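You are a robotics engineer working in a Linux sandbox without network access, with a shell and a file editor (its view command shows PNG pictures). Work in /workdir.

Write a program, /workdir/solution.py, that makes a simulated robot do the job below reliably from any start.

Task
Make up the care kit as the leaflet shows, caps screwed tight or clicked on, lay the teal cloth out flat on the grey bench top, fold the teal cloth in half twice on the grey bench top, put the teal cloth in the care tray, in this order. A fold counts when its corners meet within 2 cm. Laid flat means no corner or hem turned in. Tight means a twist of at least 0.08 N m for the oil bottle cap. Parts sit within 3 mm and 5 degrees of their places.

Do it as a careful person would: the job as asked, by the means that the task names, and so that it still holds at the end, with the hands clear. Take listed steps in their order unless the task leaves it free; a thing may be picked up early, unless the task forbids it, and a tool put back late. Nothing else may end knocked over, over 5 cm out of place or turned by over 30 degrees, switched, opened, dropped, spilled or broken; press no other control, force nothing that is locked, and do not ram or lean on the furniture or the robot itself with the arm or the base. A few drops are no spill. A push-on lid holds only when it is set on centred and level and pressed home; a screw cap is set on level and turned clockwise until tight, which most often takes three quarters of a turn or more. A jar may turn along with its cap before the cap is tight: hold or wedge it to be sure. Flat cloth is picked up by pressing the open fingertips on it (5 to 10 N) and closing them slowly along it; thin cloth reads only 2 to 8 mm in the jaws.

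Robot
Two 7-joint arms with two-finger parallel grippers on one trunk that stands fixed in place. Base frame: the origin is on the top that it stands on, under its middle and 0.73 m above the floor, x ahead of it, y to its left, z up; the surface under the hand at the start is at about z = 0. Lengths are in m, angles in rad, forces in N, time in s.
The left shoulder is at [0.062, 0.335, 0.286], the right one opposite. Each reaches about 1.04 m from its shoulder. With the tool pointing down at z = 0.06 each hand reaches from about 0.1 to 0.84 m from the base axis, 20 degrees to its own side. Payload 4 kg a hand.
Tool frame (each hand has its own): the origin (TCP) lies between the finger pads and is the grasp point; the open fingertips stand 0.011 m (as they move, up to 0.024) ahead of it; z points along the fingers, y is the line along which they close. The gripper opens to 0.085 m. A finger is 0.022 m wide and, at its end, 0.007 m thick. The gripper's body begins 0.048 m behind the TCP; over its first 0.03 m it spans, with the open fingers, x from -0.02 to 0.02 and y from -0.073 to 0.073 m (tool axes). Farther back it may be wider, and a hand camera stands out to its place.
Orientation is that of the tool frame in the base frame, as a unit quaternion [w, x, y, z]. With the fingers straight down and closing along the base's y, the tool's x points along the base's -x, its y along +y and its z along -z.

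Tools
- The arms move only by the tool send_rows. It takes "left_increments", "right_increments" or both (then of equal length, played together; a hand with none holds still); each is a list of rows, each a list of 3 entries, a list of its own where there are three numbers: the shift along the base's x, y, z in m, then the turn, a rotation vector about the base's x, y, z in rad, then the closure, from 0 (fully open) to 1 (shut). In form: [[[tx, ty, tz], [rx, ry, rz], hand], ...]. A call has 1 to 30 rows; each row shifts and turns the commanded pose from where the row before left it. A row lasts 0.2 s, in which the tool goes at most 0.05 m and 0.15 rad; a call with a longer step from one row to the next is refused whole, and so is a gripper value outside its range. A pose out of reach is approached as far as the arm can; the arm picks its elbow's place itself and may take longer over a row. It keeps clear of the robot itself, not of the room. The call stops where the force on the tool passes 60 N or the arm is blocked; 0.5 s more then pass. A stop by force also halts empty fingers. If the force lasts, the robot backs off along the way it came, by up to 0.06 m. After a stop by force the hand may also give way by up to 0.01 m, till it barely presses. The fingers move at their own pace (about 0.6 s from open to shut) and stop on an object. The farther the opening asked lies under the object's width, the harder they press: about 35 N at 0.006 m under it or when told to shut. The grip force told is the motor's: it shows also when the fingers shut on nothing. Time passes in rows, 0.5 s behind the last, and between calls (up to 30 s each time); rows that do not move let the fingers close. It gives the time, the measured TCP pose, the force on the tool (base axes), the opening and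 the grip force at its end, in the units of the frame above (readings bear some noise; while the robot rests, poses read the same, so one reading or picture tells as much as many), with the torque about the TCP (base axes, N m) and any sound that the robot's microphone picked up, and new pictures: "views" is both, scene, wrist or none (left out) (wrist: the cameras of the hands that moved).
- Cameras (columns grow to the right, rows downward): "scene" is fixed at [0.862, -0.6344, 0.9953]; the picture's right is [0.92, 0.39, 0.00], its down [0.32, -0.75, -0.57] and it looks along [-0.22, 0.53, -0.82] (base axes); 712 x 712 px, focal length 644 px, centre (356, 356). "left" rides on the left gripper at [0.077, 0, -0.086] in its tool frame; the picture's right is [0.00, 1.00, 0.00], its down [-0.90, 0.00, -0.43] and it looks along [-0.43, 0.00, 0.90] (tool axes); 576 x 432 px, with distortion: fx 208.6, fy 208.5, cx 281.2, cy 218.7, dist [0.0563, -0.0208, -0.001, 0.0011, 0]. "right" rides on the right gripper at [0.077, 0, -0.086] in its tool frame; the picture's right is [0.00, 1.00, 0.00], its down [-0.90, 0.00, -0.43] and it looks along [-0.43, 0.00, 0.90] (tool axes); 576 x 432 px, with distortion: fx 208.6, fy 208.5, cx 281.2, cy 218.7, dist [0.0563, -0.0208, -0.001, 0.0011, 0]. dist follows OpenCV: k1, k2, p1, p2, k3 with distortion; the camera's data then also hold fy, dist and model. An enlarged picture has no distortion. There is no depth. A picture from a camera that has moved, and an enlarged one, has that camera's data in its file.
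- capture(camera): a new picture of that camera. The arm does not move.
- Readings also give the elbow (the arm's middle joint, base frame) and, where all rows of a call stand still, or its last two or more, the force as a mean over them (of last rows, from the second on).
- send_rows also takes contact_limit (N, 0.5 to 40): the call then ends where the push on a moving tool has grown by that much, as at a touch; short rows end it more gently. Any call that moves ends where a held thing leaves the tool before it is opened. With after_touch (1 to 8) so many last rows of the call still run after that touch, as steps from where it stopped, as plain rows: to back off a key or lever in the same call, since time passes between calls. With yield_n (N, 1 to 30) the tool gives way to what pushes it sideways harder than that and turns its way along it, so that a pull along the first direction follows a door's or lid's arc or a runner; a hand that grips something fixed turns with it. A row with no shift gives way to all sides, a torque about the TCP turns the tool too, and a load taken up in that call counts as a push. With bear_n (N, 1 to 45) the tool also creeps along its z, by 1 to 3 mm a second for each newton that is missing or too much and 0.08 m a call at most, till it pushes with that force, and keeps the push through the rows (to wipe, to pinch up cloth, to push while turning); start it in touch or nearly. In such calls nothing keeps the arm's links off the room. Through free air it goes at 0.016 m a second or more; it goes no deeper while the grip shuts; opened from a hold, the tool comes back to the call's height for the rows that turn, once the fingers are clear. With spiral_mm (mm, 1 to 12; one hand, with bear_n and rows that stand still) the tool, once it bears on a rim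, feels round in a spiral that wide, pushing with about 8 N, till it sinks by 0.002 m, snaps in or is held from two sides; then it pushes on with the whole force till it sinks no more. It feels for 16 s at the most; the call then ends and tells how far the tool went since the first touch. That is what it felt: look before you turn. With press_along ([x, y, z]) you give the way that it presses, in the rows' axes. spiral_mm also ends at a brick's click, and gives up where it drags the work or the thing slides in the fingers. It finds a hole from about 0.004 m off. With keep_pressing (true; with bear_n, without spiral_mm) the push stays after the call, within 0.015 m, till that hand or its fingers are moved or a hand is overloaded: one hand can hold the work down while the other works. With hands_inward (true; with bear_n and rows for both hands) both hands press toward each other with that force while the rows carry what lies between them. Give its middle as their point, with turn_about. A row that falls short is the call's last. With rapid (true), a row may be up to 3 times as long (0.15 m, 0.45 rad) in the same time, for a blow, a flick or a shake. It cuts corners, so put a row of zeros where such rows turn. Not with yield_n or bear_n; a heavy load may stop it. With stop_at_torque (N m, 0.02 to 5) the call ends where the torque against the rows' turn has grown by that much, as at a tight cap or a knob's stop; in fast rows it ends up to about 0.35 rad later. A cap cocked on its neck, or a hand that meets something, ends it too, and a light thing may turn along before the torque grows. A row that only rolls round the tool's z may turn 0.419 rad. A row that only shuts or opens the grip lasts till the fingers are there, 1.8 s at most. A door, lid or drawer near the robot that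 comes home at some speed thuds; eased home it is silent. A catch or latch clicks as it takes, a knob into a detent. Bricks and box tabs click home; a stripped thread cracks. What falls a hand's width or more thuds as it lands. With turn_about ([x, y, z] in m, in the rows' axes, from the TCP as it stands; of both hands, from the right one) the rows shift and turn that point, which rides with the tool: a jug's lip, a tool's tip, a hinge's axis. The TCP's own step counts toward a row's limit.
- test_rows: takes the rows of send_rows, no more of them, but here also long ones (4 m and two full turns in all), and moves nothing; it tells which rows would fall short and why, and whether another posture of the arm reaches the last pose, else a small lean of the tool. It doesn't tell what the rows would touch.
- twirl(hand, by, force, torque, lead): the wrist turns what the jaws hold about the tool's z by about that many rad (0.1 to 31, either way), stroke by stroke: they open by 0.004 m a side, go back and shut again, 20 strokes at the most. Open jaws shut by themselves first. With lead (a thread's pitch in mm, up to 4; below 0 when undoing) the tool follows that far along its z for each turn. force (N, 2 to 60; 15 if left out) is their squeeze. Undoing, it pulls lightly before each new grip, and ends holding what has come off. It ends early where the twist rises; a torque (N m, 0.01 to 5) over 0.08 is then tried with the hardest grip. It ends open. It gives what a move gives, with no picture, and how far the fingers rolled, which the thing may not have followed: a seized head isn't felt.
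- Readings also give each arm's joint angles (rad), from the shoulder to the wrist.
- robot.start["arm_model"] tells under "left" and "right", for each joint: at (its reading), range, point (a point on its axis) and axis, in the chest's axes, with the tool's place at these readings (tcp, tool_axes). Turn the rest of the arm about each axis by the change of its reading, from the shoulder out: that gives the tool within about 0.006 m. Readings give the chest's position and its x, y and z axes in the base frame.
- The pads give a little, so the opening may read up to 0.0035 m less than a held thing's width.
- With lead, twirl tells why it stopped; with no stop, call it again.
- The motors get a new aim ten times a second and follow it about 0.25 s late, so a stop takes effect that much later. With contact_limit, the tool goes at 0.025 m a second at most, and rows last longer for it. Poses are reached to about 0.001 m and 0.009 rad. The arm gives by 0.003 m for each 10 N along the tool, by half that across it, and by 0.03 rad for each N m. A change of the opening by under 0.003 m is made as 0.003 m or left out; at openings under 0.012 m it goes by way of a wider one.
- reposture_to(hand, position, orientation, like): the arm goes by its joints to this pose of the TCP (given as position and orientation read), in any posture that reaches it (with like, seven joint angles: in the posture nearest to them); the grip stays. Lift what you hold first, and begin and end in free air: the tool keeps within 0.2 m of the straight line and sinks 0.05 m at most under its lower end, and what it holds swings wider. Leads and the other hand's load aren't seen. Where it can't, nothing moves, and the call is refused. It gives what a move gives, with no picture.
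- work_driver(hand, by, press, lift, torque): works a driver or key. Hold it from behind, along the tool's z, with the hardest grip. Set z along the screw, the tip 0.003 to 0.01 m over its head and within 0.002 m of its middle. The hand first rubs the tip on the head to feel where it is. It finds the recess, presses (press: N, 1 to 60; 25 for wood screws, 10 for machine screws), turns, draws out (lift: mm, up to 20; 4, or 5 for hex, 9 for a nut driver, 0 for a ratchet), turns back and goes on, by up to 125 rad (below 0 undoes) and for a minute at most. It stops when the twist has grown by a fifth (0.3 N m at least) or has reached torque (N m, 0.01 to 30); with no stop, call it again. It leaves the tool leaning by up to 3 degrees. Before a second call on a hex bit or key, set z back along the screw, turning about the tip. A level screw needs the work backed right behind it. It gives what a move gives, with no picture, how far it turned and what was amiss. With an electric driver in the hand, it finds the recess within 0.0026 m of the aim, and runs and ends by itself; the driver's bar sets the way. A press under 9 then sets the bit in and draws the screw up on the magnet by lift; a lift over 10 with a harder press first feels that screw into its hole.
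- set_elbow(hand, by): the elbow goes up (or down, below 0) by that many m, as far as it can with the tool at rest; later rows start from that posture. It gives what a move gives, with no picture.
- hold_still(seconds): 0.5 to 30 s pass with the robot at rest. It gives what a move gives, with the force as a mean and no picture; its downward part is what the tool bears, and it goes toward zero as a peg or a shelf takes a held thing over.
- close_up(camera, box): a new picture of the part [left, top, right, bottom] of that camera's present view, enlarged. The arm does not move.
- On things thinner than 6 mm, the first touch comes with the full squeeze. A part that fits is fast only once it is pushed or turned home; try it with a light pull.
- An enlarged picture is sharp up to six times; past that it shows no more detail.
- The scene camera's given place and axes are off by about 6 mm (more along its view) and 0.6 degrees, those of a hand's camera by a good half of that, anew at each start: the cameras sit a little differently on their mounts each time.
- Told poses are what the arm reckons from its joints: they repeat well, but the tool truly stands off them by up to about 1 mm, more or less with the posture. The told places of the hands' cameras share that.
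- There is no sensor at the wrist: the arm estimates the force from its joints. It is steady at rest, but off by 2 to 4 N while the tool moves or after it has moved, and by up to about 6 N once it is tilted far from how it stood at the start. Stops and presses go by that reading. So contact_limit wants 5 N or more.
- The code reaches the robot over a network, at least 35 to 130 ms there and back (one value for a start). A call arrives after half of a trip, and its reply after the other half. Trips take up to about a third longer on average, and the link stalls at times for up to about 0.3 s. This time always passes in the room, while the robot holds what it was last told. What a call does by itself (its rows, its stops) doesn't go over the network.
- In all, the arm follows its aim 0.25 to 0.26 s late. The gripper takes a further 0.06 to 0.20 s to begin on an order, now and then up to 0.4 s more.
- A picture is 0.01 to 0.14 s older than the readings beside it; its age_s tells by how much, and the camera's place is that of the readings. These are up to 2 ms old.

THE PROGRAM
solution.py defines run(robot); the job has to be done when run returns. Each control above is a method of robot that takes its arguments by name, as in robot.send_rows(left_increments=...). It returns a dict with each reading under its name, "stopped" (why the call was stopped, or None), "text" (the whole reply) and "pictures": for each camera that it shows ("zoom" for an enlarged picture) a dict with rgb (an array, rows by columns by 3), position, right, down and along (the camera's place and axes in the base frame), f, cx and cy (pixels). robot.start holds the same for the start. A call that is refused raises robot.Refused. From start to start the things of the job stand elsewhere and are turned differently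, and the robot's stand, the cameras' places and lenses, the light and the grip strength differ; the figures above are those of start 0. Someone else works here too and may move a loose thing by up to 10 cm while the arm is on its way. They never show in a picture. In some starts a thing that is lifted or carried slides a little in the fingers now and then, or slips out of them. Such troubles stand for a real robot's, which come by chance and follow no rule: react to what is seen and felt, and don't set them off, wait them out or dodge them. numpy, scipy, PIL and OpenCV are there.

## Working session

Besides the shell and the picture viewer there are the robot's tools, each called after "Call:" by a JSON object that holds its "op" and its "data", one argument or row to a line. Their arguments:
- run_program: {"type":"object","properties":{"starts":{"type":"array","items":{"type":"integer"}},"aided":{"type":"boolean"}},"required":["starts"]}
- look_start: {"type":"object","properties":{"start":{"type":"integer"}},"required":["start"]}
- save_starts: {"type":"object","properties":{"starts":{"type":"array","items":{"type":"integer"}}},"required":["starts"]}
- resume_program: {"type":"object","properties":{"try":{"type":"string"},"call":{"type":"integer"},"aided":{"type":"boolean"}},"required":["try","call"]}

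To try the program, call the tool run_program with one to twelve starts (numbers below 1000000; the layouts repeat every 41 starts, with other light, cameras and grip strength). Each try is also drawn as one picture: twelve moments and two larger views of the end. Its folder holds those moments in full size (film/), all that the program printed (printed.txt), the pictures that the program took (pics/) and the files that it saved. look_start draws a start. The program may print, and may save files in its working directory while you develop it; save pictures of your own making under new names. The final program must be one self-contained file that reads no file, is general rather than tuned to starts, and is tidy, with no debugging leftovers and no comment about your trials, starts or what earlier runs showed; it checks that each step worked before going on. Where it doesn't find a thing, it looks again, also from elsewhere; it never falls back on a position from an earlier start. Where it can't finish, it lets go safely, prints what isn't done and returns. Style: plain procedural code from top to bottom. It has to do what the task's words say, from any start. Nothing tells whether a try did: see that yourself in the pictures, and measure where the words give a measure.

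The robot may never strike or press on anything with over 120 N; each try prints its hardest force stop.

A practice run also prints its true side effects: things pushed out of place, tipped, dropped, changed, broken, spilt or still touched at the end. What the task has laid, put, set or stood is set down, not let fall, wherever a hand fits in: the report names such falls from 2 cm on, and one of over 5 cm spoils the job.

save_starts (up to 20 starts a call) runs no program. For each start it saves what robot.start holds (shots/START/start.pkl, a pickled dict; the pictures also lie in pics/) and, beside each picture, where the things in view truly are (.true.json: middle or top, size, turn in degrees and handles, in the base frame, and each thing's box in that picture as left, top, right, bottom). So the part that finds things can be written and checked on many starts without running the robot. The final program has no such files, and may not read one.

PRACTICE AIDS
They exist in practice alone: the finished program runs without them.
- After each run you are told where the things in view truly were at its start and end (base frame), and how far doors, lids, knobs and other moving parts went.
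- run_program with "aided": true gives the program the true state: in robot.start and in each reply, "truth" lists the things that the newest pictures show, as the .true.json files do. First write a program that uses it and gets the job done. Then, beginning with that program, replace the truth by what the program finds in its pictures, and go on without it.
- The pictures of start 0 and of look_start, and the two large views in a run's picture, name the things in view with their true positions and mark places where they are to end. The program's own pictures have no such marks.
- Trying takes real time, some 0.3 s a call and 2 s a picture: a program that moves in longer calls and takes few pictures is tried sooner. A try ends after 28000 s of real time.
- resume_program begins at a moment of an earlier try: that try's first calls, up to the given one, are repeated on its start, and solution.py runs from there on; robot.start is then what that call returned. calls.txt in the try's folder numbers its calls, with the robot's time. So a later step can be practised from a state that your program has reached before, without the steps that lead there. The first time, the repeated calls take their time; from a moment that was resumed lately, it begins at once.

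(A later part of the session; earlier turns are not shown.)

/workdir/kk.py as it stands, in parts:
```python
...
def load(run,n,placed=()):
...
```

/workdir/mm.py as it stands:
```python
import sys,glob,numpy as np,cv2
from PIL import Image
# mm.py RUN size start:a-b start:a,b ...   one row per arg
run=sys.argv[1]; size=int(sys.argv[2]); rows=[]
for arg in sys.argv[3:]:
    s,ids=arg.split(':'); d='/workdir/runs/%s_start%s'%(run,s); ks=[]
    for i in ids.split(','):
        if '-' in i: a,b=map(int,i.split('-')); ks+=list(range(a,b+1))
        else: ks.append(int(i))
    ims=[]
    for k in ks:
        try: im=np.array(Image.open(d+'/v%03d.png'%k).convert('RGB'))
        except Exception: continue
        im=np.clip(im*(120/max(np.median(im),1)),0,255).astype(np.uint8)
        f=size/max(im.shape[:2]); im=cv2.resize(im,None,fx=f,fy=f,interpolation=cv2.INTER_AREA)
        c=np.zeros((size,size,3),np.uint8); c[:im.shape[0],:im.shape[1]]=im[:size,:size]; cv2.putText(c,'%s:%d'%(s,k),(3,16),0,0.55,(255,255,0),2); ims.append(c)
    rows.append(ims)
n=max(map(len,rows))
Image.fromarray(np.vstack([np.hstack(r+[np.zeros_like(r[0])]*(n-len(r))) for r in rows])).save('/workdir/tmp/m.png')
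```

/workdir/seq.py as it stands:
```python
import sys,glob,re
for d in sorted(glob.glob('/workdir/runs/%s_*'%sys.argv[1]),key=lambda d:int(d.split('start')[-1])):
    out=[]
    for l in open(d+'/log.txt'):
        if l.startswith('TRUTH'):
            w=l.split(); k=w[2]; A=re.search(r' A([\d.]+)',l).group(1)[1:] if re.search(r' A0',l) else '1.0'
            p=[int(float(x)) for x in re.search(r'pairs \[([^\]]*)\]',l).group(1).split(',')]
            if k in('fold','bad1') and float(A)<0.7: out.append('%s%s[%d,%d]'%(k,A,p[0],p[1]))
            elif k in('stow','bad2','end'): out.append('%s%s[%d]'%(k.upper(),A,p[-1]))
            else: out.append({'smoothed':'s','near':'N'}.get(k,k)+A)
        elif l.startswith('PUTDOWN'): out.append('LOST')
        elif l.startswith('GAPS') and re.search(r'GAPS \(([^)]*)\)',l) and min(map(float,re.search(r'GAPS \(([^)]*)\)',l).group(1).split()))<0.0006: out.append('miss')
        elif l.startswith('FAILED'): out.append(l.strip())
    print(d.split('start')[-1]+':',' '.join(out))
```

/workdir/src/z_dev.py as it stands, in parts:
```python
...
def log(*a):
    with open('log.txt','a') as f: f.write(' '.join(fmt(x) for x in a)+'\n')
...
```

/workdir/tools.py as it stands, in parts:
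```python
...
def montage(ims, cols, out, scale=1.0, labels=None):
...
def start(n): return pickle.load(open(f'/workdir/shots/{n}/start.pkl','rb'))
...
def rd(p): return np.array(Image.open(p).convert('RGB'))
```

View /workdir/tmp/m.png

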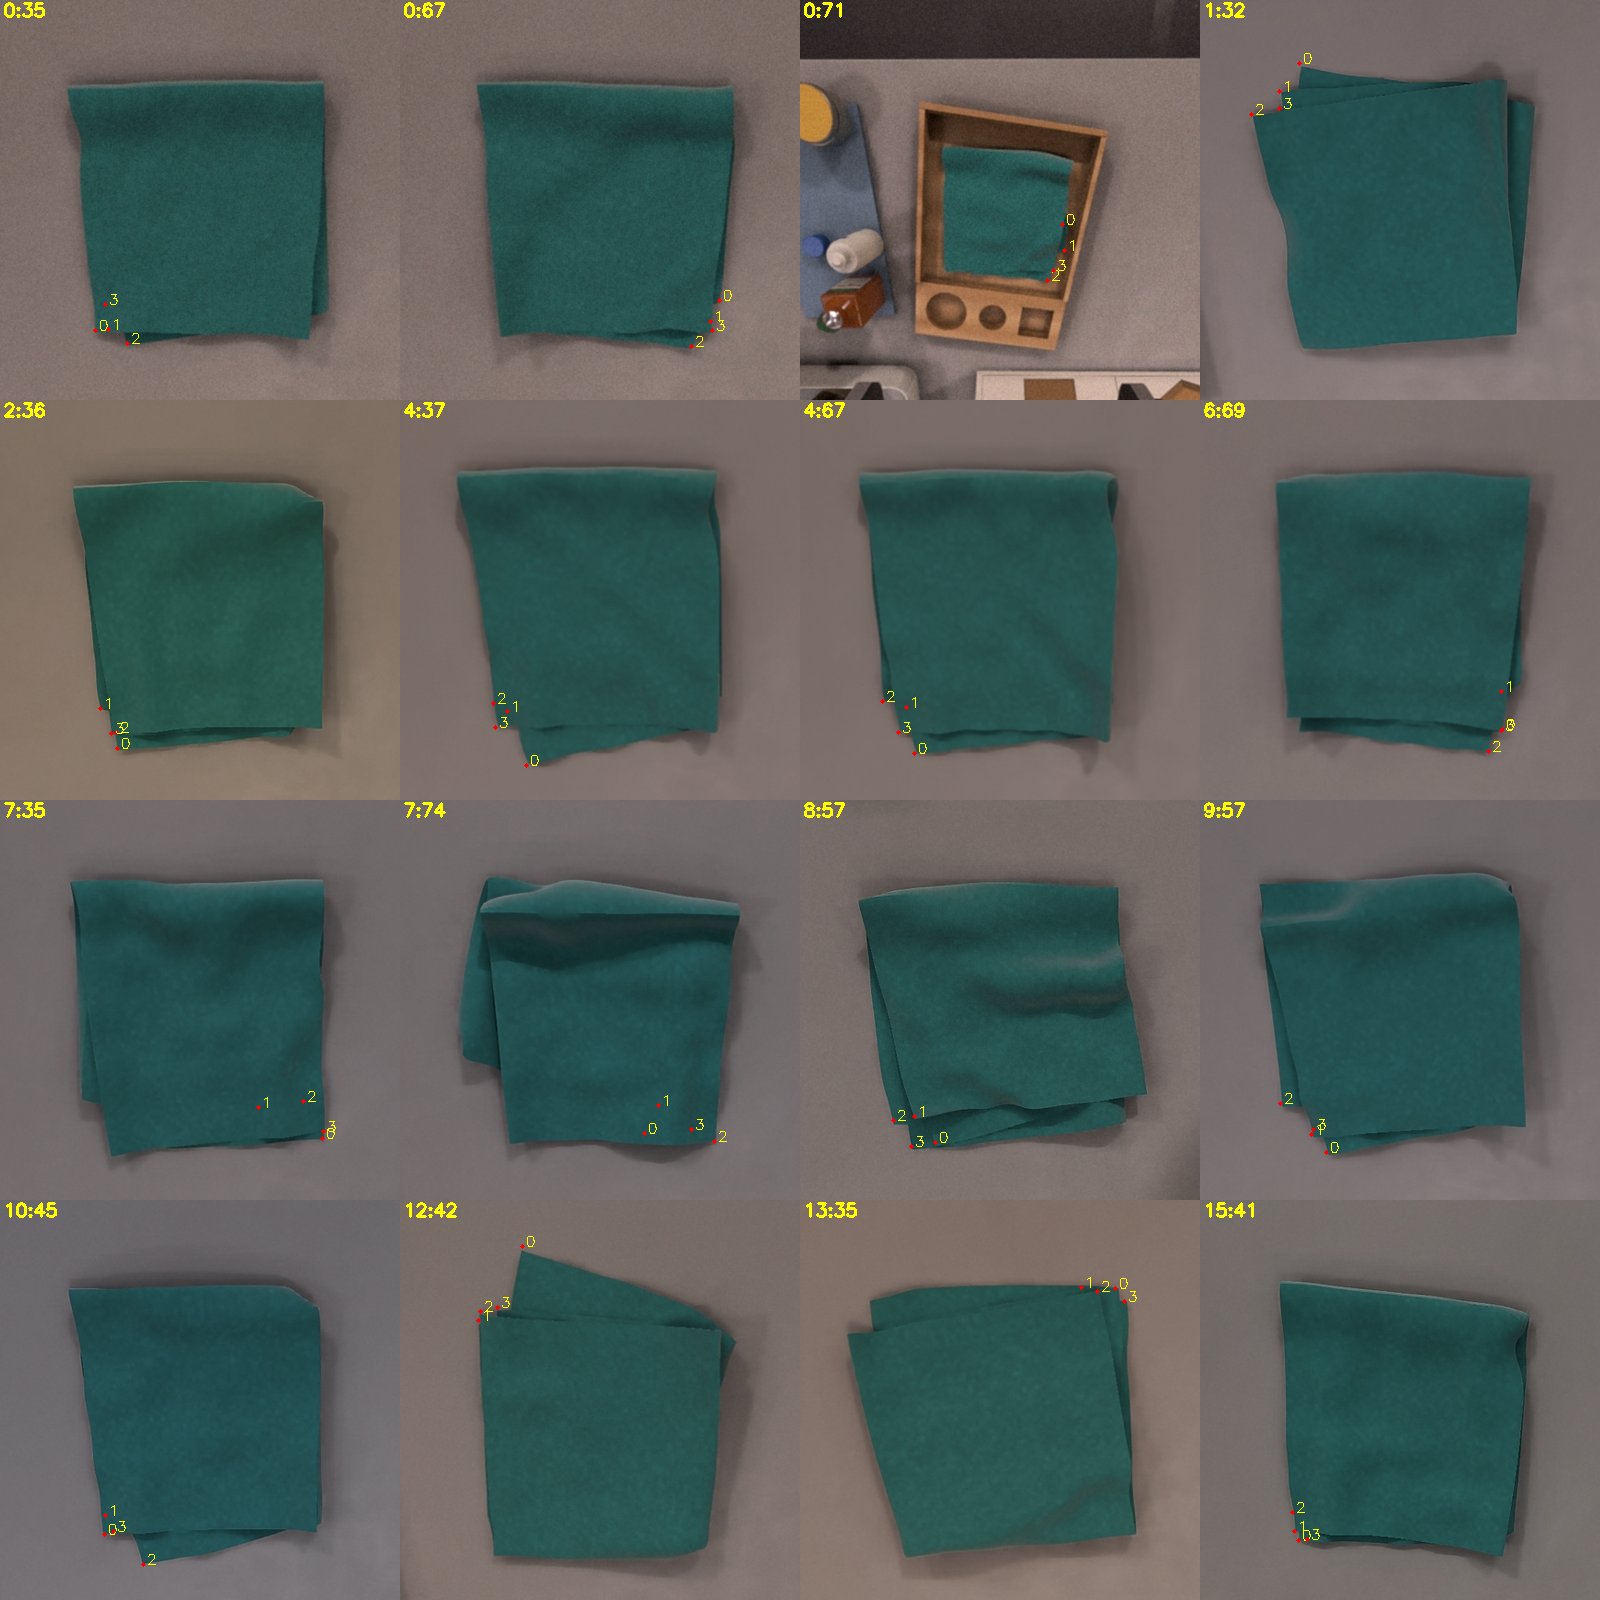

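```bash
cd /workdir && cat > lay2.py <<'E'
import sys,re,numpy as np,glob
run=sys.argv[1]
def C_of(l):
    t=l[l.index('(('):l.index('))')+2]; a=np.array(re.findall(r'-?[\d.]+',t),float).reshape(4,3); return a*(1000 if abs(a).max()<2 else 1)
for d in sorted(glob.glob('/workdir/runs/%s_start*'%run),key=lambda d:int(d.split('start')[1])):
    L=[l for l in open(d+'/log.txt').read().split('\n') if l.startswith(('TRUTH','STAGE','GAPS','STROKE'))]
    for i,l in enumerate(L):
        if l.startswith('TRUTH') and ' fold 0.07' in l or l.startswith('TRUTH') and ' fold 0.08' in l:
            seq=L[i:i+8]
            try:
                g=[x for x in seq if x.startswith('GAPS')][0]; st=[C_of(x) for x in seq if x.startswith('STAGE')][:3]; fin=[C_of(x) for x in seq[1:] if x.startswith('TRUTH')][0]
                way=np.array(re.findall(r'\[(-?[\d.]+), (-?[\d.]+), (-?[\d.]+)\]',L[i-1])[-1],float)
                pin,hang,laid=st
            except Exception as e: continue
            C0=C_of(l)
            # which corners were the top layer: trailing at fold 1 hang
            h1=[C_of(x) for x in L[:i] if x.startswith('STAGE pinched')][-1]; s1=[x for x in L[:i-1] if x.startswith('STROKE')][-1]
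            l1=[C_of(x) for x in L[:i] if x.startswith('STAGE hang')][-1]
            w1=np.array(re.findall(r'\[(-?[\d.]+), (-?[\d.]+), (-?[\d.]+)\]',s1)[-1],float)
            o=np.argsort(C0@way); back,front=o[:2],o[2:]
            zz=lambda k: C0[k,2]
            pairs=[(back[0],back[1]),(front[0],front[1])]
            # top layer corners are adjacent in index
            opts=[(a,b) for a in back for b in front if (a-b)%4 in (1,3)]
            top=min(opts,key=lambda ab:(l1[ab[0]]+l1[ab[1]])@w1)
            OT,OB=top; IT=[k for k in back if k!=OT][0]; IB=[k for k in front if k!=OB][0]
            K=[OB,IB,IT,OT]; side=np.cross([0,0,1],way)*np.sign(np.cross([0,0,1],way)@-w1)
            f=lambda v:' '.join('%3d'%x for x in v-v.mean())
            print(d.split('start')[1].rjust(2),g[5:20],'| f1 len',f(abs(C0[K]@way-C0.mean(0)@way)),'out',f(C0[K]@side-np.repeat([(C0[[OB,IB]]@side).mean(),(C0[[OT,IT]]@side).mean()],2)),'| gath',' '.join('%2d'%abs((pin[k]-C0[k])@way) for k in K),'| hang',f(-hang[K,2]),'| laid',f(-laid[K]@way),'| fin',f(-fin[K]@way),'out',f(fin[K]@side))
E
python3 lay2.py 029; python3 lay2.py 026 | head -30
```

```text
 0 (0.0029 0.0029) | f1 len  -4   4  -1   1 out   1  -1  -4   4 | gath 31 28 30 38 | hang  -8  12   0  -4 | laid -15  11   1   2 | fin -15  11   1   1 out   1 -11   1   9
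 0 (0.0025 0.0029) | f1 len  -3   3   3  -3 out  -1   1  -4   4 | gath 38 30 21 23 | hang -14   4  11  -1 | laid -15  -1  14   3 | fin -15  -1  13   3 out   6   1 -11   2
 1 (0.0032 0.0027) | f1 len  -1   1  -1   1 out   3  -3  -7   7 | gath 26 24 31 34 | hang  -5  12  -1  -6 | laid -13   9   1   2 | fin  -7  15   1 -10 out   0 -13  -1  15
 2 (0.0027 0.0027) | f1 len  -3   3  -1   1 out   1  -1   0   0 | gath 29 23 32 33 | hang  -7  11   0  -2 | laid -18   9   2   5 | fin -15  12   2   1 out   6  -3   0  -3
 4 (0.0029 0.0023) | f1 len   2  -2   5  -5 out   1  -1  -3   3 | gath 33 26 25 33 | hang -11  -6  24  -6 | laid -16 -10  26   0 | fin -16 -10  26   0 out   6  -2 -11   6
 4 (0.0029 0.0023) | f1 len   5  -5   2  -2 out   8  -8  -2   2 | gath 34 29 26 28 | hang  -6 -12  20   0 | laid -15 -11  21   5 | fin -15 -11  21   5 out  10  -4  -7   1
 6 (0.0029 0.0029) | f1 len  -5   5  -4   4 out   6  -6   0   0 | gath 30 26 30 33 | hang -13  11   1   1 | laid -30  11   8  11 | fin -23  18   3   2 out   1  -6   2   3
 7 (0.0025 0.0025) | f1 len  -9   9  -3   3 out  -4   4   2  -2 | gath 31 33 27 26 | hang   0  -1  -8   8 | laid  -7 -11   4  15 | fin  -8 -12   7  12 out -29   0  14  14
 7 (0.0025 0.0028) | f1 len  -2   2  -2   2 out   0   0  -6   6 | gath 28 22 30 31 | hang  -8   9  -2   0 | laid -18   2  -1  16 | fin -15   4   1  10 out -13 -23   9  26
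 8 (0.0035 0.0029) | f1 len   2  -2   5  -5 out   0   0  -5   5 | gath 40 33 33 38 | hang  -1   6   5 -11 | laid  -8   7   8  -6 | fin  -6  10   8 -12 out  12   3 -11  -3
 9 (0.0051 0.0029) | f1 len   0   0   2  -2 out   8  -8  -5   5 | gath 36 30 24 27 | hang  -3  -1  11  -5 | laid -19  -1  16   4 | fin -17   0  15   3 out  17  -3 -11  -1
10 (0.0029 0.0023) | f1 len  -7   7  -4   4 out   0   0  -2   2 | gath 24 20 30 35 | hang -11  24  -5  -7 | laid -17  17   0   0 | fin -14  20  -3  -2 out   6 -16   2   7
12 (0.0029 0.0024) | f1 len  -4   4  -3   3 out   3  -3  -4   4 | gath 29 15 27 39 | hang  -9  24  -5 -10 | laid -17  21  -2  -2 | fin -12  25  -5  -7 out  10 -18  -1   8
13 (0.0029 0.0029) | f1 len  -2   2   0   0 out   6  -6  -4   4 | gath 34 32 29 34 | hang   0   2   3  -6 | laid  -9  -1   4   5 | fin  -4   2   2   0 out  11   6 -13  -4
15 (0.0035 0.0033) | f1 len  -1   1   0   0 out   0   0   1  -1 | gath 34 31 31 31 | hang  -6   2   3   1 | laid -16   2   6   8 | fin -12   6   6   0 out   2  -5   0   2
```

```bash
cd /workdir && python3 seq.py 026 | cut -c1-400; cat src/a_core.py
```

```text
0: ends.24 hem.33 hem.48 N.93 s.96 s.98 s.99 fold.99 fold.51[2,7] STOW.25[28] END.20[45]
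2: ends.18 hem.41 LOST hem.33 hem.33 one.36 ends.39 one.40 ends.33 hem.39 hem.70 LOST FAILED the cloth would not lie flat
4: ends.24 ends.23 hem.41 hem.64 hem.85 hem.85 LOST hem.82 N.92 s.92 s.99 s.98 hem.98 LOST hem.74 hem.76 FAILED the cloth would not lie flat failed.94
6: ends.19 ends.21 hem.57 LOST hem.34 LOST one.32 ends.25 hem.56 hem.85 N.91 s.89 s.95 s.89 hem.89 LOST hem.80 FAILED the cloth would not lie flat failed.78
7: ends.22 hem.41 N.92 s.96 s.92 s.97 hem.97 N.93 s.95 s.95 s.98 hem.98 N.91 s.88 hem.88 LOST N.90 s.94 s.91 s.89 hem.89 N.95 s.96 s.99 s.99 hem.99 N.98 s.98 fold.98 fold.50[2,21] STOW.26[38] END.21[77]
9: ends.20 ends.18 hem.25 hem.58 hem.78 LOST hem.37 one.47 ends.34 hem.47 N.92 s.93 s.88 s.96 hem.96 FAILED the cloth would not lie flat failed.90
11: ends.21 ends.20 one.24 ends.25 hem.57 hem.69 N.94 s.96 s.98 s.99 fold.99 fold.50[7,9] STOW.26[29] END.18[68]
12: ends.18 hem.39 hem.77 N.91 s.96 s.97 s.97 fold.97 fold.51[7,12] STOW.29[70] END.25[86]
14: one.18 ends.31 hem.34 hem.49 hem.87 N.95 s.99 s.99 fold.99 fold.50[6,6] STOW.26[16] END.22[14]
15: ends.21 hem.29 LOST hem.39 hem.63 hem.81 hem.81 hem.81 hem.76 LOST hem.53 hem.69 LOST FAILED the cloth would not lie flat failed.31
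17: ends.20 hem.26 hem.27 hem.33 hem.72 N.89 s.90 s.98 s.94 hem.94 N.94 s.99 s.94 s.99 hem.99 N.97 s.96 s1.0 fold1.0 fold.51[1,9] STOW.27[19] END.20[88]
25: ends.22 ends.23 one.25 ends.45 hem.56 N.95 s.97 s1.0 s1.0 fold1.0 fold.50[8,25] STOW.26[23] END.19[27]
import itertools

import numpy as np
import cv2
from scipy import ndimage
from scipy.optimize import least_squares
from scipy.spatial.transform import Rotation

HANDS = ("left", "right")
EX, EY, EZ = np.eye(3)
OPEN = 0.085
SIDE_OF = {"left": 1, "right": -1}
S = {}


class Failed(Exception):
    """A step could not be done."""


# ---------------------------------------------------------------- geometry

def vec(*a):
    return np.array(a, float)


def norm(v):
    return float(np.linalg.norm(v))


def unit(v):
    return np.asarray(v, float) / max(norm(v), 1e-12)


def rot(v):
    return cv2.Rodrigues(np.array(v, float))[0]


def rotvec(R):
    return Rotation.from_matrix(R).as_rotvec()


def wrap(a):
    return (a + np.pi) % (2 * np.pi) - np.pi


def heading(a):
    return vec(np.cos(a), np.sin(a), 0)


def bearing(v):
    return float(np.arctan2(v[1], v[0]))


def at(p, z):
    return vec(p[0], p[1], z)


def frame(z, y):
    """Axes (as columns) with the given z and with y as near to the given one as can be."""
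    z = unit(z)
    x = unit(np.cross(y, z))
    return np.column_stack([x, np.cross(z, x), z])


def down(yaw, lean=0.0):
    """Tool pointing down, its camera looking along the heading yaw; lean swings the fingers that way."""
    return frame(-EZ * np.cos(lean) + heading(yaw) * np.sin(lean), heading(yaw + np.pi / 2))


def yaw_of(R):
    return bearing(R[:, 1]) - np.pi / 2


# ---------------------------------------------------------------- motion

def note(reply):
    """Keeps the readings of a reply, and what was heard."""
    S["heard"] += " ".join(line for line in reply.get("text", "").split("\n") if line.startswith("heard"))
    for h in HANDS:
        if h + "_position" in reply:
            w, x, y, z = reply[h + "_orientation"]
            S[h].update(p=vec(*reply[h + "_position"]), R=Rotation.from_quat([x, y, z, w]).as_matrix(),
                        gap=reply[h + "_finger_gap"], force=vec(*reply[h + "_contact_force"]),
                        q=vec(*reply[h + "_joint angles"]), squeeze=reply[h + "_grip_force"])
    return reply


def resync(h):
    """Takes the measured pose as the commanded one."""
    S[h].update(aim=S[h]["p"].copy(), aim_R=S[h]["R"].copy())


def begin(robot):
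    S.update(robot=robot, first=robot.start, left={}, right={}, scene={}, things={}, placed=[], held=None, heard="")
    note(robot.start)
    for h in HANDS:
        S[h]["grip"] = closure(S[h]["gap"])
        resync(h)


def closure(gap):
    return float(np.clip(1 - gap / OPEN, 0, 1))


def reach_of_tips(gap):
    """How far the fingertips stand ahead of the TCP."""
    return 0.024 - 0.013 * (gap / OPEN) ** 2.6


def shoulder(h):
    return vec(0.06, 0.33 * SIDE_OF[h], 0.286)


def turn_between(h, p0, R0, roll, p1, R1):
    """Splits a turn into a swing of the tool's z and a roll round it that the last wrist joint allows."""
    axis = np.cross(R0[:, 2], R1[:, 2])
    swing = unit(axis) * np.arctan2(norm(axis), R0[:, 2] @ R1[:, 2])
    twist = float(rotvec((rot(swing) @ R0).T @ R1)[2])
    swept = wrap(bearing(p1 - 0.31 * R1[:, 2] - shoulder(h)) - bearing(p0 - 0.31 * R0[:, 2] - shoulder(h)))
    ends = [(roll + SIDE_OF[h] * (t + swept), t) for t in (twist, twist - 2 * np.pi, twist + 2 * np.pi)]
    end, twist = min(ends, key=lambda e: 20 * max(0, abs(e[0]) - 3.0) + abs(e[1]))
    return swing, twist, end


def roll_along(h, poses):
    """The largest angle of the last wrist joint, and all its turning, on a way through these poses."""
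    p, R, roll = S[h]["aim"], S[h]["aim_R"], S[h]["q"][6]
    most, turns = 0.0, []
    for p1, R1 in poses:
        _, twist, roll = turn_between(h, p, R, roll, p1, R1)
        p, R, most = p1, R1, max(most, abs(roll))
        turns.append(abs(twist))
    return most, turns


def arm_span(h, p, R):
    """From the shoulder to the wrist."""
    return norm(p - 0.31 * R[:, 2] - shoulder(h))


def leaned(h, p, R, axis=None, span=0.69):
    """The axes R, leaned no more than it takes to reach p with a bent elbow."""
    if axis is None:
        axis = unit(np.cross(p - shoulder(h), EZ))
    options = [rot(axis * a) @ R for a in sorted(np.radians(np.arange(-40, 41, 2)), key=abs)]
    return min(options, key=lambda option: max(arm_span(h, p, option), span))


def rows_for(legs, coarse=False):
    """Poses for legs such as {"left": (position, axes, gap), "speed": m a second}; None keeps what is."""
    hands = [h for h in HANDS if any(h in leg for leg in legs)]
    state = {h: [S[h]["aim"], S[h]["aim_R"], S[h]["grip"], S[h]["q"][6]] for h in hands}
    poses = {h: [] for h in hands}
    for leg in legs:
        parts, n = {}, leg.get("rows", 1)
        for h in hands:
            p0, R0, g0, roll = state[h]
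            p1, R1, gap = (tuple(leg.get(h, ())) + (None,) * 3)[:3]
            p1, R1 = (p0 if p1 is None else vec(*p1)), (R0 if R1 is None else R1)
            g1 = g0 if gap is None else closure(gap)
            swing, twist, roll = turn_between(h, p0, R0, roll, p1, R1)
            n = max(n, norm(p1 - p0) / (0.2 * leg.get("speed", 0.24)), np.hypot(norm(swing), twist) / 0.147)
            parts[h], state[h] = (p0, p1, R0, swing, twist, g0, g1), [p1, R1, g1, roll]
        n = int(np.ceil(min(n / 6, 4) if coarse else n - 1e-6))
        for h, (p0, p1, R0, swing, twist, g0, g1) in parts.items():
            for t in np.arange(1, n + 1) / n:
                g = g0 + t * (g1 - g0) if leg.get("ease") else g1
                poses[h].append((p0 + t * (p1 - p0), rot(t * swing) @ R0 @ rot(EZ * t * twist), g))
    return poses


def increments(poses):
    rows = {}
    for h, path in poses.items():
        before = [(S[h]["aim"], S[h]["aim_R"], 0)] + path
        rows[h + "_increments"] = [[(p - p0).tolist(), rotvec(R @ R0.T).tolist(), float(np.clip(g, 0, 1))]
                                   for (p0, R0, _), (p, R, g) in zip(before, path)]
    return rows


def reachable(*legs):
    try:
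        text = S["robot"].test_rows(**increments(rows_for(legs, coarse=True)))["text"]
    except S["robot"].Refused as refusal:
        text = "fall short " + str(refusal)
    trace("test", text)
    return "fall short" not in text


def miss(h):
    """How far the hand is from its commanded pose, a turn counting as the way it makes 0.15 m off."""
    return max(norm(S[h]["p"] - S[h]["aim"]), 0.15 * norm(rotvec(S[h]["R"] @ S[h]["aim_R"].T)))


def move(*legs, **options):
    """Plays the legs one after the other; gives the last reply, with "done" if nothing stopped them."""
    poses = rows_for(legs)
    count = len(next(iter(poses.values())))
    for first in range(0, count, 30):
        part = {h: path[first:first + 30] for h, path in poses.items()}
        reply = note(S["robot"].send_rows(**increments(part), **options))
        for h, path in part.items():
            S[h].update(zip(("aim", "aim_R", "grip"), path[-1]))
        if not reply["stopped"] and "bear_n" not in options and max(map(miss, part)) > 0.003:
            reply = note(S["robot"].send_rows(**increments({h: path[-1:] for h, path in part.items()})))
        reply["done"] = not reply["stopped"] and ("bear_n" in options or max(map(miss, part)) < 0.014)
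        trace("move", reply, poses)
        for h in part:
            if reply["stopped"] or "bear_n" in options or (miss(h) > 0.002 and norm(S[h]["force"]) < 8):
                resync(h)
        if not reply["done"]:
            break
    return reply


def done(reply):
    return reply["done"]


def go(h, p=None, R=None, gap=None, speed=0.24, **options):
    return move({h: (p, R, gap), "speed": speed}, **options)


# ---------------------------------------------------------------- pictures

def view_of(camera, pic):
    """A picture with its camera's place, corrected by what is known of the mount."""
    v = dict(rgb=pic["rgb"], camera=camera, f=pic["f"], fy=pic.get("fy", pic["f"]), cx=pic["cx"], cy=pic["cy"],
             dist=pic.get("dist"), told_p=vec(*pic["position"]),
             told_R=Rotation.from_matrix(np.column_stack([pic["right"], pic["down"], pic["along"]])).as_matrix())
    if camera in HANDS:
        v.update(tcp=S[camera]["p"].copy(), tool=S[camera]["R"].copy(), gap=S[camera]["gap"])
    return mounted(v, S[camera].get("mount", np.zeros(6)))


def mounted(v, mount):
    return dict(v, p=v["told_p"] + v["told_R"] @ mount[:3], R=v["told_R"] @ rot(mount[3:]))


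def project(v, points):
    q = (np.asarray(points, float) - v["p"]) @ v["R"]
    z = np.maximum(q[..., 2], 1e-3)
    x, y = q[..., 0] / z, q[..., 1] / z
    if v["dist"] is not None:
        k1, k2, p1, p2, _ = v["dist"]
        r2 = np.minimum(x * x + y * y, 3.0)
        s = 1 + k1 * r2 + k2 * r2 * r2
        x, y = x * s + 2 * p1 * x * y + p2 * (r2 + 2 * x * x), y * s + p1 * (r2 + 2 * y * y) + 2 * p2 * x * y
    return np.stack([v["f"] * x + v["cx"] - 0.5, v["fy"] * y + v["cy"] - 0.5], -1)


def ray(v, pixel):
    return unit(v["R"] @ vec((pixel[0] + 0.5 - v["cx"]) / v["f"], (pixel[1] + 0.5 - v["cy"]) / v["fy"], 1))


def camera_now(camera):
    """The camera's whole view as it stands now, without a picture."""
    first = S["first"]
    v = view_of(camera, first["pictures"][camera])
    if camera in HANDS:
        w, x, y, z = first[camera + "_orientation"]
        turn = S[camera]["R"] @ Rotation.from_quat([x, y, z, w]).as_matrix().T
        v["told_p"] = S[camera]["p"] + turn @ (v["told_p"] - vec(*first[camera + "_position"]))
        v["told_R"] = turn @ v["told_R"]
    return mounted(v, np.zeros(6))


def snap(camera, centre, radius, height=None):
    """An enlarged picture of a ball round centre, or of a drum of that half height."""
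    v = camera_now(camera)
    if height is None:
        across = frame(centre - v["p"], v["R"][:, 1])
        rim = [centre + radius * across @ heading(a) for a in np.arange(12) * np.pi / 6]
    else:
        rim = [centre + radius * heading(a) + EZ * z for a in np.arange(12) * np.pi / 6 for z in (-height, height)]
    uv = project(v, rim)
    size = vec(v["rgb"].shape[1], v["rgb"].shape[0])
    low, high = np.clip(uv.min(0), 0, size), np.clip(uv.max(0), 0, size)
    half = np.minimum(np.maximum((high - low) / 2, size / 12), size / 2)
    middle = np.clip((low + high) / 2, half, size - half)
    box = [int(round(b)) for b in (*(middle - half), *(middle + half))]
    reply = note(S["robot"].close_up(camera=camera, box=box))
    v = view_of(camera, reply["pictures"]["zoom"])
    trace("snap", reply, v)
    return v


def hand_for_eye(h, eye, R):
    """Where the TCP has to be for the hand's camera to be at eye."""
    return vec(*eye) - R @ vec(0.077, 0, -0.086)


def plan_view(v, centre, half, z=0.0, pitch=0.001, image=None):
    """The picture redrawn on the level z: rows run along x, columns along y. Also gives what was in view."""
    n = int(round(2 * half / pitch))
    steps = (np.arange(n) + 0.5) * pitch - half
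    x, y = np.meshgrid(centre[0] + steps, centre[1] + steps, indexing="ij")
    uv = project(v, np.stack([x, y, np.full_like(x, z)], -1)).astype(np.float32)
    image = v["rgb"] if image is None else image
    seen = cv2.remap(np.ones(image.shape[:2], np.uint8), uv[..., 0], uv[..., 1], cv2.INTER_NEAREST) > 0
    return cv2.remap(image, uv[..., 0], uv[..., 1], cv2.INTER_LINEAR), seen
```

```bash
cd /workdir
ls runs/029_start0 | head -30; ls runs/029_start0/film; ls runs/026_start0/film; grep -n "def hand_points" -A22 src/*.py; grep -n "def room" -A28 src/bb_kit.py
```

```text
calls.txt
d008_01_plan.png
d011_02_plan.png
d012_03_plan.png
d015_04_plan.png
d016_05_plan.png
d017_06_plan.png
d018_07_plan.png
d019_08_plan.png
d020_09_plan.png
d020_10_plan.png
d023_11_plan.png
d024_12_plan.png
d025_13_plan.png
d025_14_plan.png
d030_15_plan.png
d035_16_plan.png
d036_17_plan.png
d039_18_plan.png
d042_19_plan.png
d045_20_plan.png
d045_21_plan.png
d048_22_plan.png
d048_23_plan.png
d051_24_plan.png
d052_25_plan.png
d053_26_plan.png
d054_27_plan.png
d055_28_plan.png
d056_29_plan.png
00_0s.png
01_25s.png
02_53s.png
03_92s.png
04_122s.png
05_160s.png
06_202s.png
07_257s.png
08_324s.png
09_450s.png
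10_559s.png
11_655s.png
00_0s.png
01_18s.png
02_33s.png
03_52s.png
04_72s.png
05_85s.png
06_107s.png
07_121s.png
08_148s.png
09_182s.png
10_203s.png
11_232s.png
src/bb_kit.py:10:def hand_points(gap):
src/bb_kit.py-11-    """Points on the fingers, the gripper's body, its camera and the wrist, in the tool's frame."""
src/bb_kit.py-12-    tip, half = reach_of_tips(gap), gap / 2
src/bb_kit.py-13-    fingers = [(x, s * (half + y), tip - back)
src/bb_kit.py-14-               for back, wide, thick in ((0, 0.011, 0.007), (0.012, 0.011, 0.012), (0.024, 0.011, 0.014), (0.036, 0.014, 0.024),
src/bb_kit.py-15-                                         (0.048, 0.02, 0.034))
src/bb_kit.py-16-               for x in (-wide, 0, wide) for y in (0, thick) for s in (-1, 1)]
src/bb_kit.py-17-    body = [(x, y, z) for x in (-0.02, 0.02) for y in np.linspace(-0.073, 0.073, 9) for z in (-0.048, -0.075)]
src/bb_kit.py-18-    camera = block((55, 80, 102), (-17, 17), (-73, -110)), block((50, 78), (-48, -16, 16, 48), (-130, -170))
src/bb_kit.py-19-    wrist = rings((-80, 43), (-130, 47), (-190, 48), (-250, 48), (-320, 60))[::4]
src/bb_kit.py-20-    return np.vstack([fingers, body, *camera, wrist])
src/bb_kit.py-21-
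src/bb_kit.py-22-
src/bb_kit.py-23-def off_box(points, c, R, low, high):
src/bb_kit.py-24-    q = (points - c) @ R
src/bb_kit.py-25-    out = np.maximum(vec(*low) - q, q - vec(*high))
src/bb_kit.py-26-    return np.linalg.norm(np.maximum(out, 0), axis=-1) + np.minimum(out.max(-1), 0)
src/bb_kit.py-27-
src/bb_kit.py-28-
src/bb_kit.py-29-def room(points, but=()):
src/bb_kit.py-30-    """The least distance from these points to anything that stands on the bench or beside it."""
src/bb_kit.py-31-    level = np.eye(3)
src/bb_kit.py-32-    boxes = [(0 * EZ, level, (0, 0.4, 0), (0.367, 0.77, 0.062)), (0 * EZ, level, (0, 0.42, 0), (0.345, 0.75, 0.13)),
29:def room(points, but=()):
30-    """The least distance from these points to anything that stands on the bench or beside it."""
31-    level = np.eye(3)
32-    boxes = [(0 * EZ, level, (0, 0.4, 0), (0.367, 0.77, 0.062)), (0 * EZ, level, (0, 0.42, 0), (0.345, 0.75, 0.13)),
33-             (vec(0.358, 0, 0), rot(-0.63 * EY), (-0.1, -0.11, 0), (0, 0.38, 0.34)),
34-             (0 * EZ, level, (0.69, 0.65, 0.28), (0.9, 0.9, 0.34))]
35-    if "board" in S and "board" not in but:
36-        boxes.append((*S["board"], (-0.125, -0.065, 0), (0.125, 0.065, 0.008)))
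37-    if "tray" not in but:
38-        boxes += [(*S["tray"], low / 1000, high / 1000) for low, high in (
39-            (vec(-99, 59, 0), vec(99, 135, 24.4)), (vec(-99, -135, 0), vec(99, 59, 6)), (vec(-99, -135, 0), vec(-93, 59, 30)),
40-            (vec(93, -135, 0), vec(99, 59, 30)), (vec(-99, -135, 0), vec(99, -129, 30)))]
41-    gaps = [off_box(points, *box).min() for box in boxes] + [points[..., 2].min() + 0.004 * ("bench" in but)]
42-    for name, (c, R) in S["things"].items():
43-        if name not in but:
44-            q, r = (points - c) @ R, RADIUS[name]
45-            if name != OIL:
46-                q = np.stack([np.hypot(q[..., 0], q[..., 1]), 0 * q[..., 0], q[..., 2]], -1)
47-            gaps.append(off_box(q, 0 * EZ, level, (-r, -r, 0), (r, r, HEIGHT[name])).min())
48-    return min(gaps)
49-
50-
51-def strain(h, p, R):
52-    """0 for a pose that is easy to reach, 1 at the edge of the reach."""
53-    span = arm_span(h, p, R)
54-    return max(0, (span - 0.66) / 0.055, (0.36 - span) / 0.07) ** 2
55-
56-
57-def travel(p, R, gap=None):
```

```bash
cd /workdir && python3 - <<'E'
import pickle,numpy as np
st=pickle.load(open('/workdir/shots/0/start.pkl','rb'))
import pprint
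pprint.pprint(st['arm_model'],width=200)
E
cat tools.py | head -40; ls; ls exp
```

```text
{'left': {'at': [0.41382, 0.37455, 0.95278, 1.51879, -0.30718, 1.40551, -2.58518],
          'axis': [[0.0, 0.0, -1.0], [0.4022, 0.9156, 0.0], [0.335, -0.1472, 0.9306], [-0.4615, 0.8355, 0.2983], [0.8378, 0.521, -0.1634], [-0.5281, 0.8492, -0.0001], [0.001, 0.0006, -1.0]],
          'point': [[0.06, 0.33, -0.1283], [0.0622, 0.3349, 0.0], [0.1352, 0.3098, 0.1958], [0.2086, 0.2735, 0.3897], [0.3862, 0.3768, 0.3538], [0.475, 0.4318, 0.3364], [0.4753, 0.4318, 0.169]],
          'range': [[-3.05433, 3.05433], [-2.19911, 2.19911], [-3.05433, 3.05433], [0.03491, 2.53073], [-3.05433, 3.05433], [-2.04204, 2.04204], [-3.05433, 3.05433]],
          'slides': [False, False, False, False, False, False, False],
          'tcp': [0.4754, 0.4319, 0.0269],
          'tool_axes': [[-1.0, 0.0001, -0.001], [0.0001, 1.0, 0.0006], [0.001, 0.0006, -1.0]]},
 'right': {'at': [0.78802, 0.39898, -0.02723, 1.51879, 0.01222, 1.22435, 2.32583],
           'axis': [[0.0, 0.0, 1.0], [-0.7089, 0.7053, 0.0], [-0.274, -0.2755, -0.9214], [-0.7264, 0.6872, 0.0106], [-0.6437, -0.6856, 0.3399], [-0.7293, 0.6842, -0.001], [-0.0005, 0.0009, 1.0]],
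           'point': [[0.06, -0.33, -0.1283], [0.0638, -0.3338, 0.0], [0.126, -0.2803, 0.1939], [0.179, -0.218, 0.3878], [0.3085, -0.0707, 0.317], [0.3766, 0.002, 0.281], [0.3766, 0.002, 0.1136]],
           'range': [[-3.05433, 3.05433], [-2.19911, 2.19911], [-3.05433, 3.05433], [0.03491, 2.53073], [-3.05433, 3.05433], [-2.04204, 2.04204], [-3.05433, 3.05433]],
           'slides': [False, False, False, False, False, False, False],
           'tcp': [0.3766, 0.0019, -0.0285],
           'tool_axes': [[-1.0, -0.0014, -0.0005], [-0.0014, 1.0, -0.0009], [0.0005, -0.0009, -1.0]]}}
import numpy as np, cv2, json, pickle, glob
from PIL import Image
def montage(ims, cols, out, scale=1.0, labels=None):
    ims=[cv2.resize(i,None,fx=scale,fy=scale,interpolation=cv2.INTER_AREA if scale<1 else cv2.INTER_CUBIC) if scale!=1 else i.copy() for i in ims]
    h=max(i.shape[0] for i in ims); w=max(i.shape[1] for i in ims)
    rows=(len(ims)+cols-1)//cols
    M=np.zeros((rows*h,cols*w,3),np.uint8)
    for k,i in enumerate(ims):
        i=np.ascontiguousarray(i)
        if labels is not None: cv2.putText(i,str(labels[k]),(4,18),0,0.6,(255,255,0),2)
        M[k//cols*h:k//cols*h+i.shape[0],k%cols*w:k%cols*w+i.shape[1]]=i
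    Image.fromarray(M).save(out)
def start(n): return pickle.load(open(f'/workdir/shots/{n}/start.pkl','rb'))
def truth(n):
    d={}
    for c in ('left','right','scene'):
        for t in json.load(open(f'/workdir/shots/{n}/pics/000_{c}.true.json'))['things']:
            nm=t['name']+(' top' if 'top' in t and t['name']=='care tray' else '')
            d[nm]=t
    return d
def rd(p): return np.array(Image.open(p).convert('RGB'))
build.sh
cz.py
exp
fs.py
hang.py
hs.py
kk.py
kl.sh
kv.py
lay.py
lay2.py
lg.sh
mkset.py
mm.py
mock.py
mockc.py
mockk.py
mv.py
pics
plans.py
runs
seq.py
shots
solution.py
src
start0
tmp
tools.py
vs.py
zc.py
c1.py
c10.py
c2.py
c3.py
c4.py
c5.py
c6.py
c7.py
c8.py
c9.py
cl.py
e1.py
e2.py
k1.py
k2.py
k3.py
k4.py
mv.py
t1.py
```

```bash
cd /workdir && python3 - <<'E'
from tools import *
import glob
ims=[rd('start0/pics/000_scene.png'),rd('runs/029_start0/film/03_92s.png')]
for s in (0,7,11,12,17):
    fs=sorted(glob.glob('runs/026_start%d/v*.png'%s)); ims.append(rd(fs[-1]))
ims=[cv2.resize(i,None,fx=530/max(i.shape),fy=530/max(i.shape)) for i in ims]
montage(ims[:6],3,'tmp/m.png')
E
```

```text
(no output)
```

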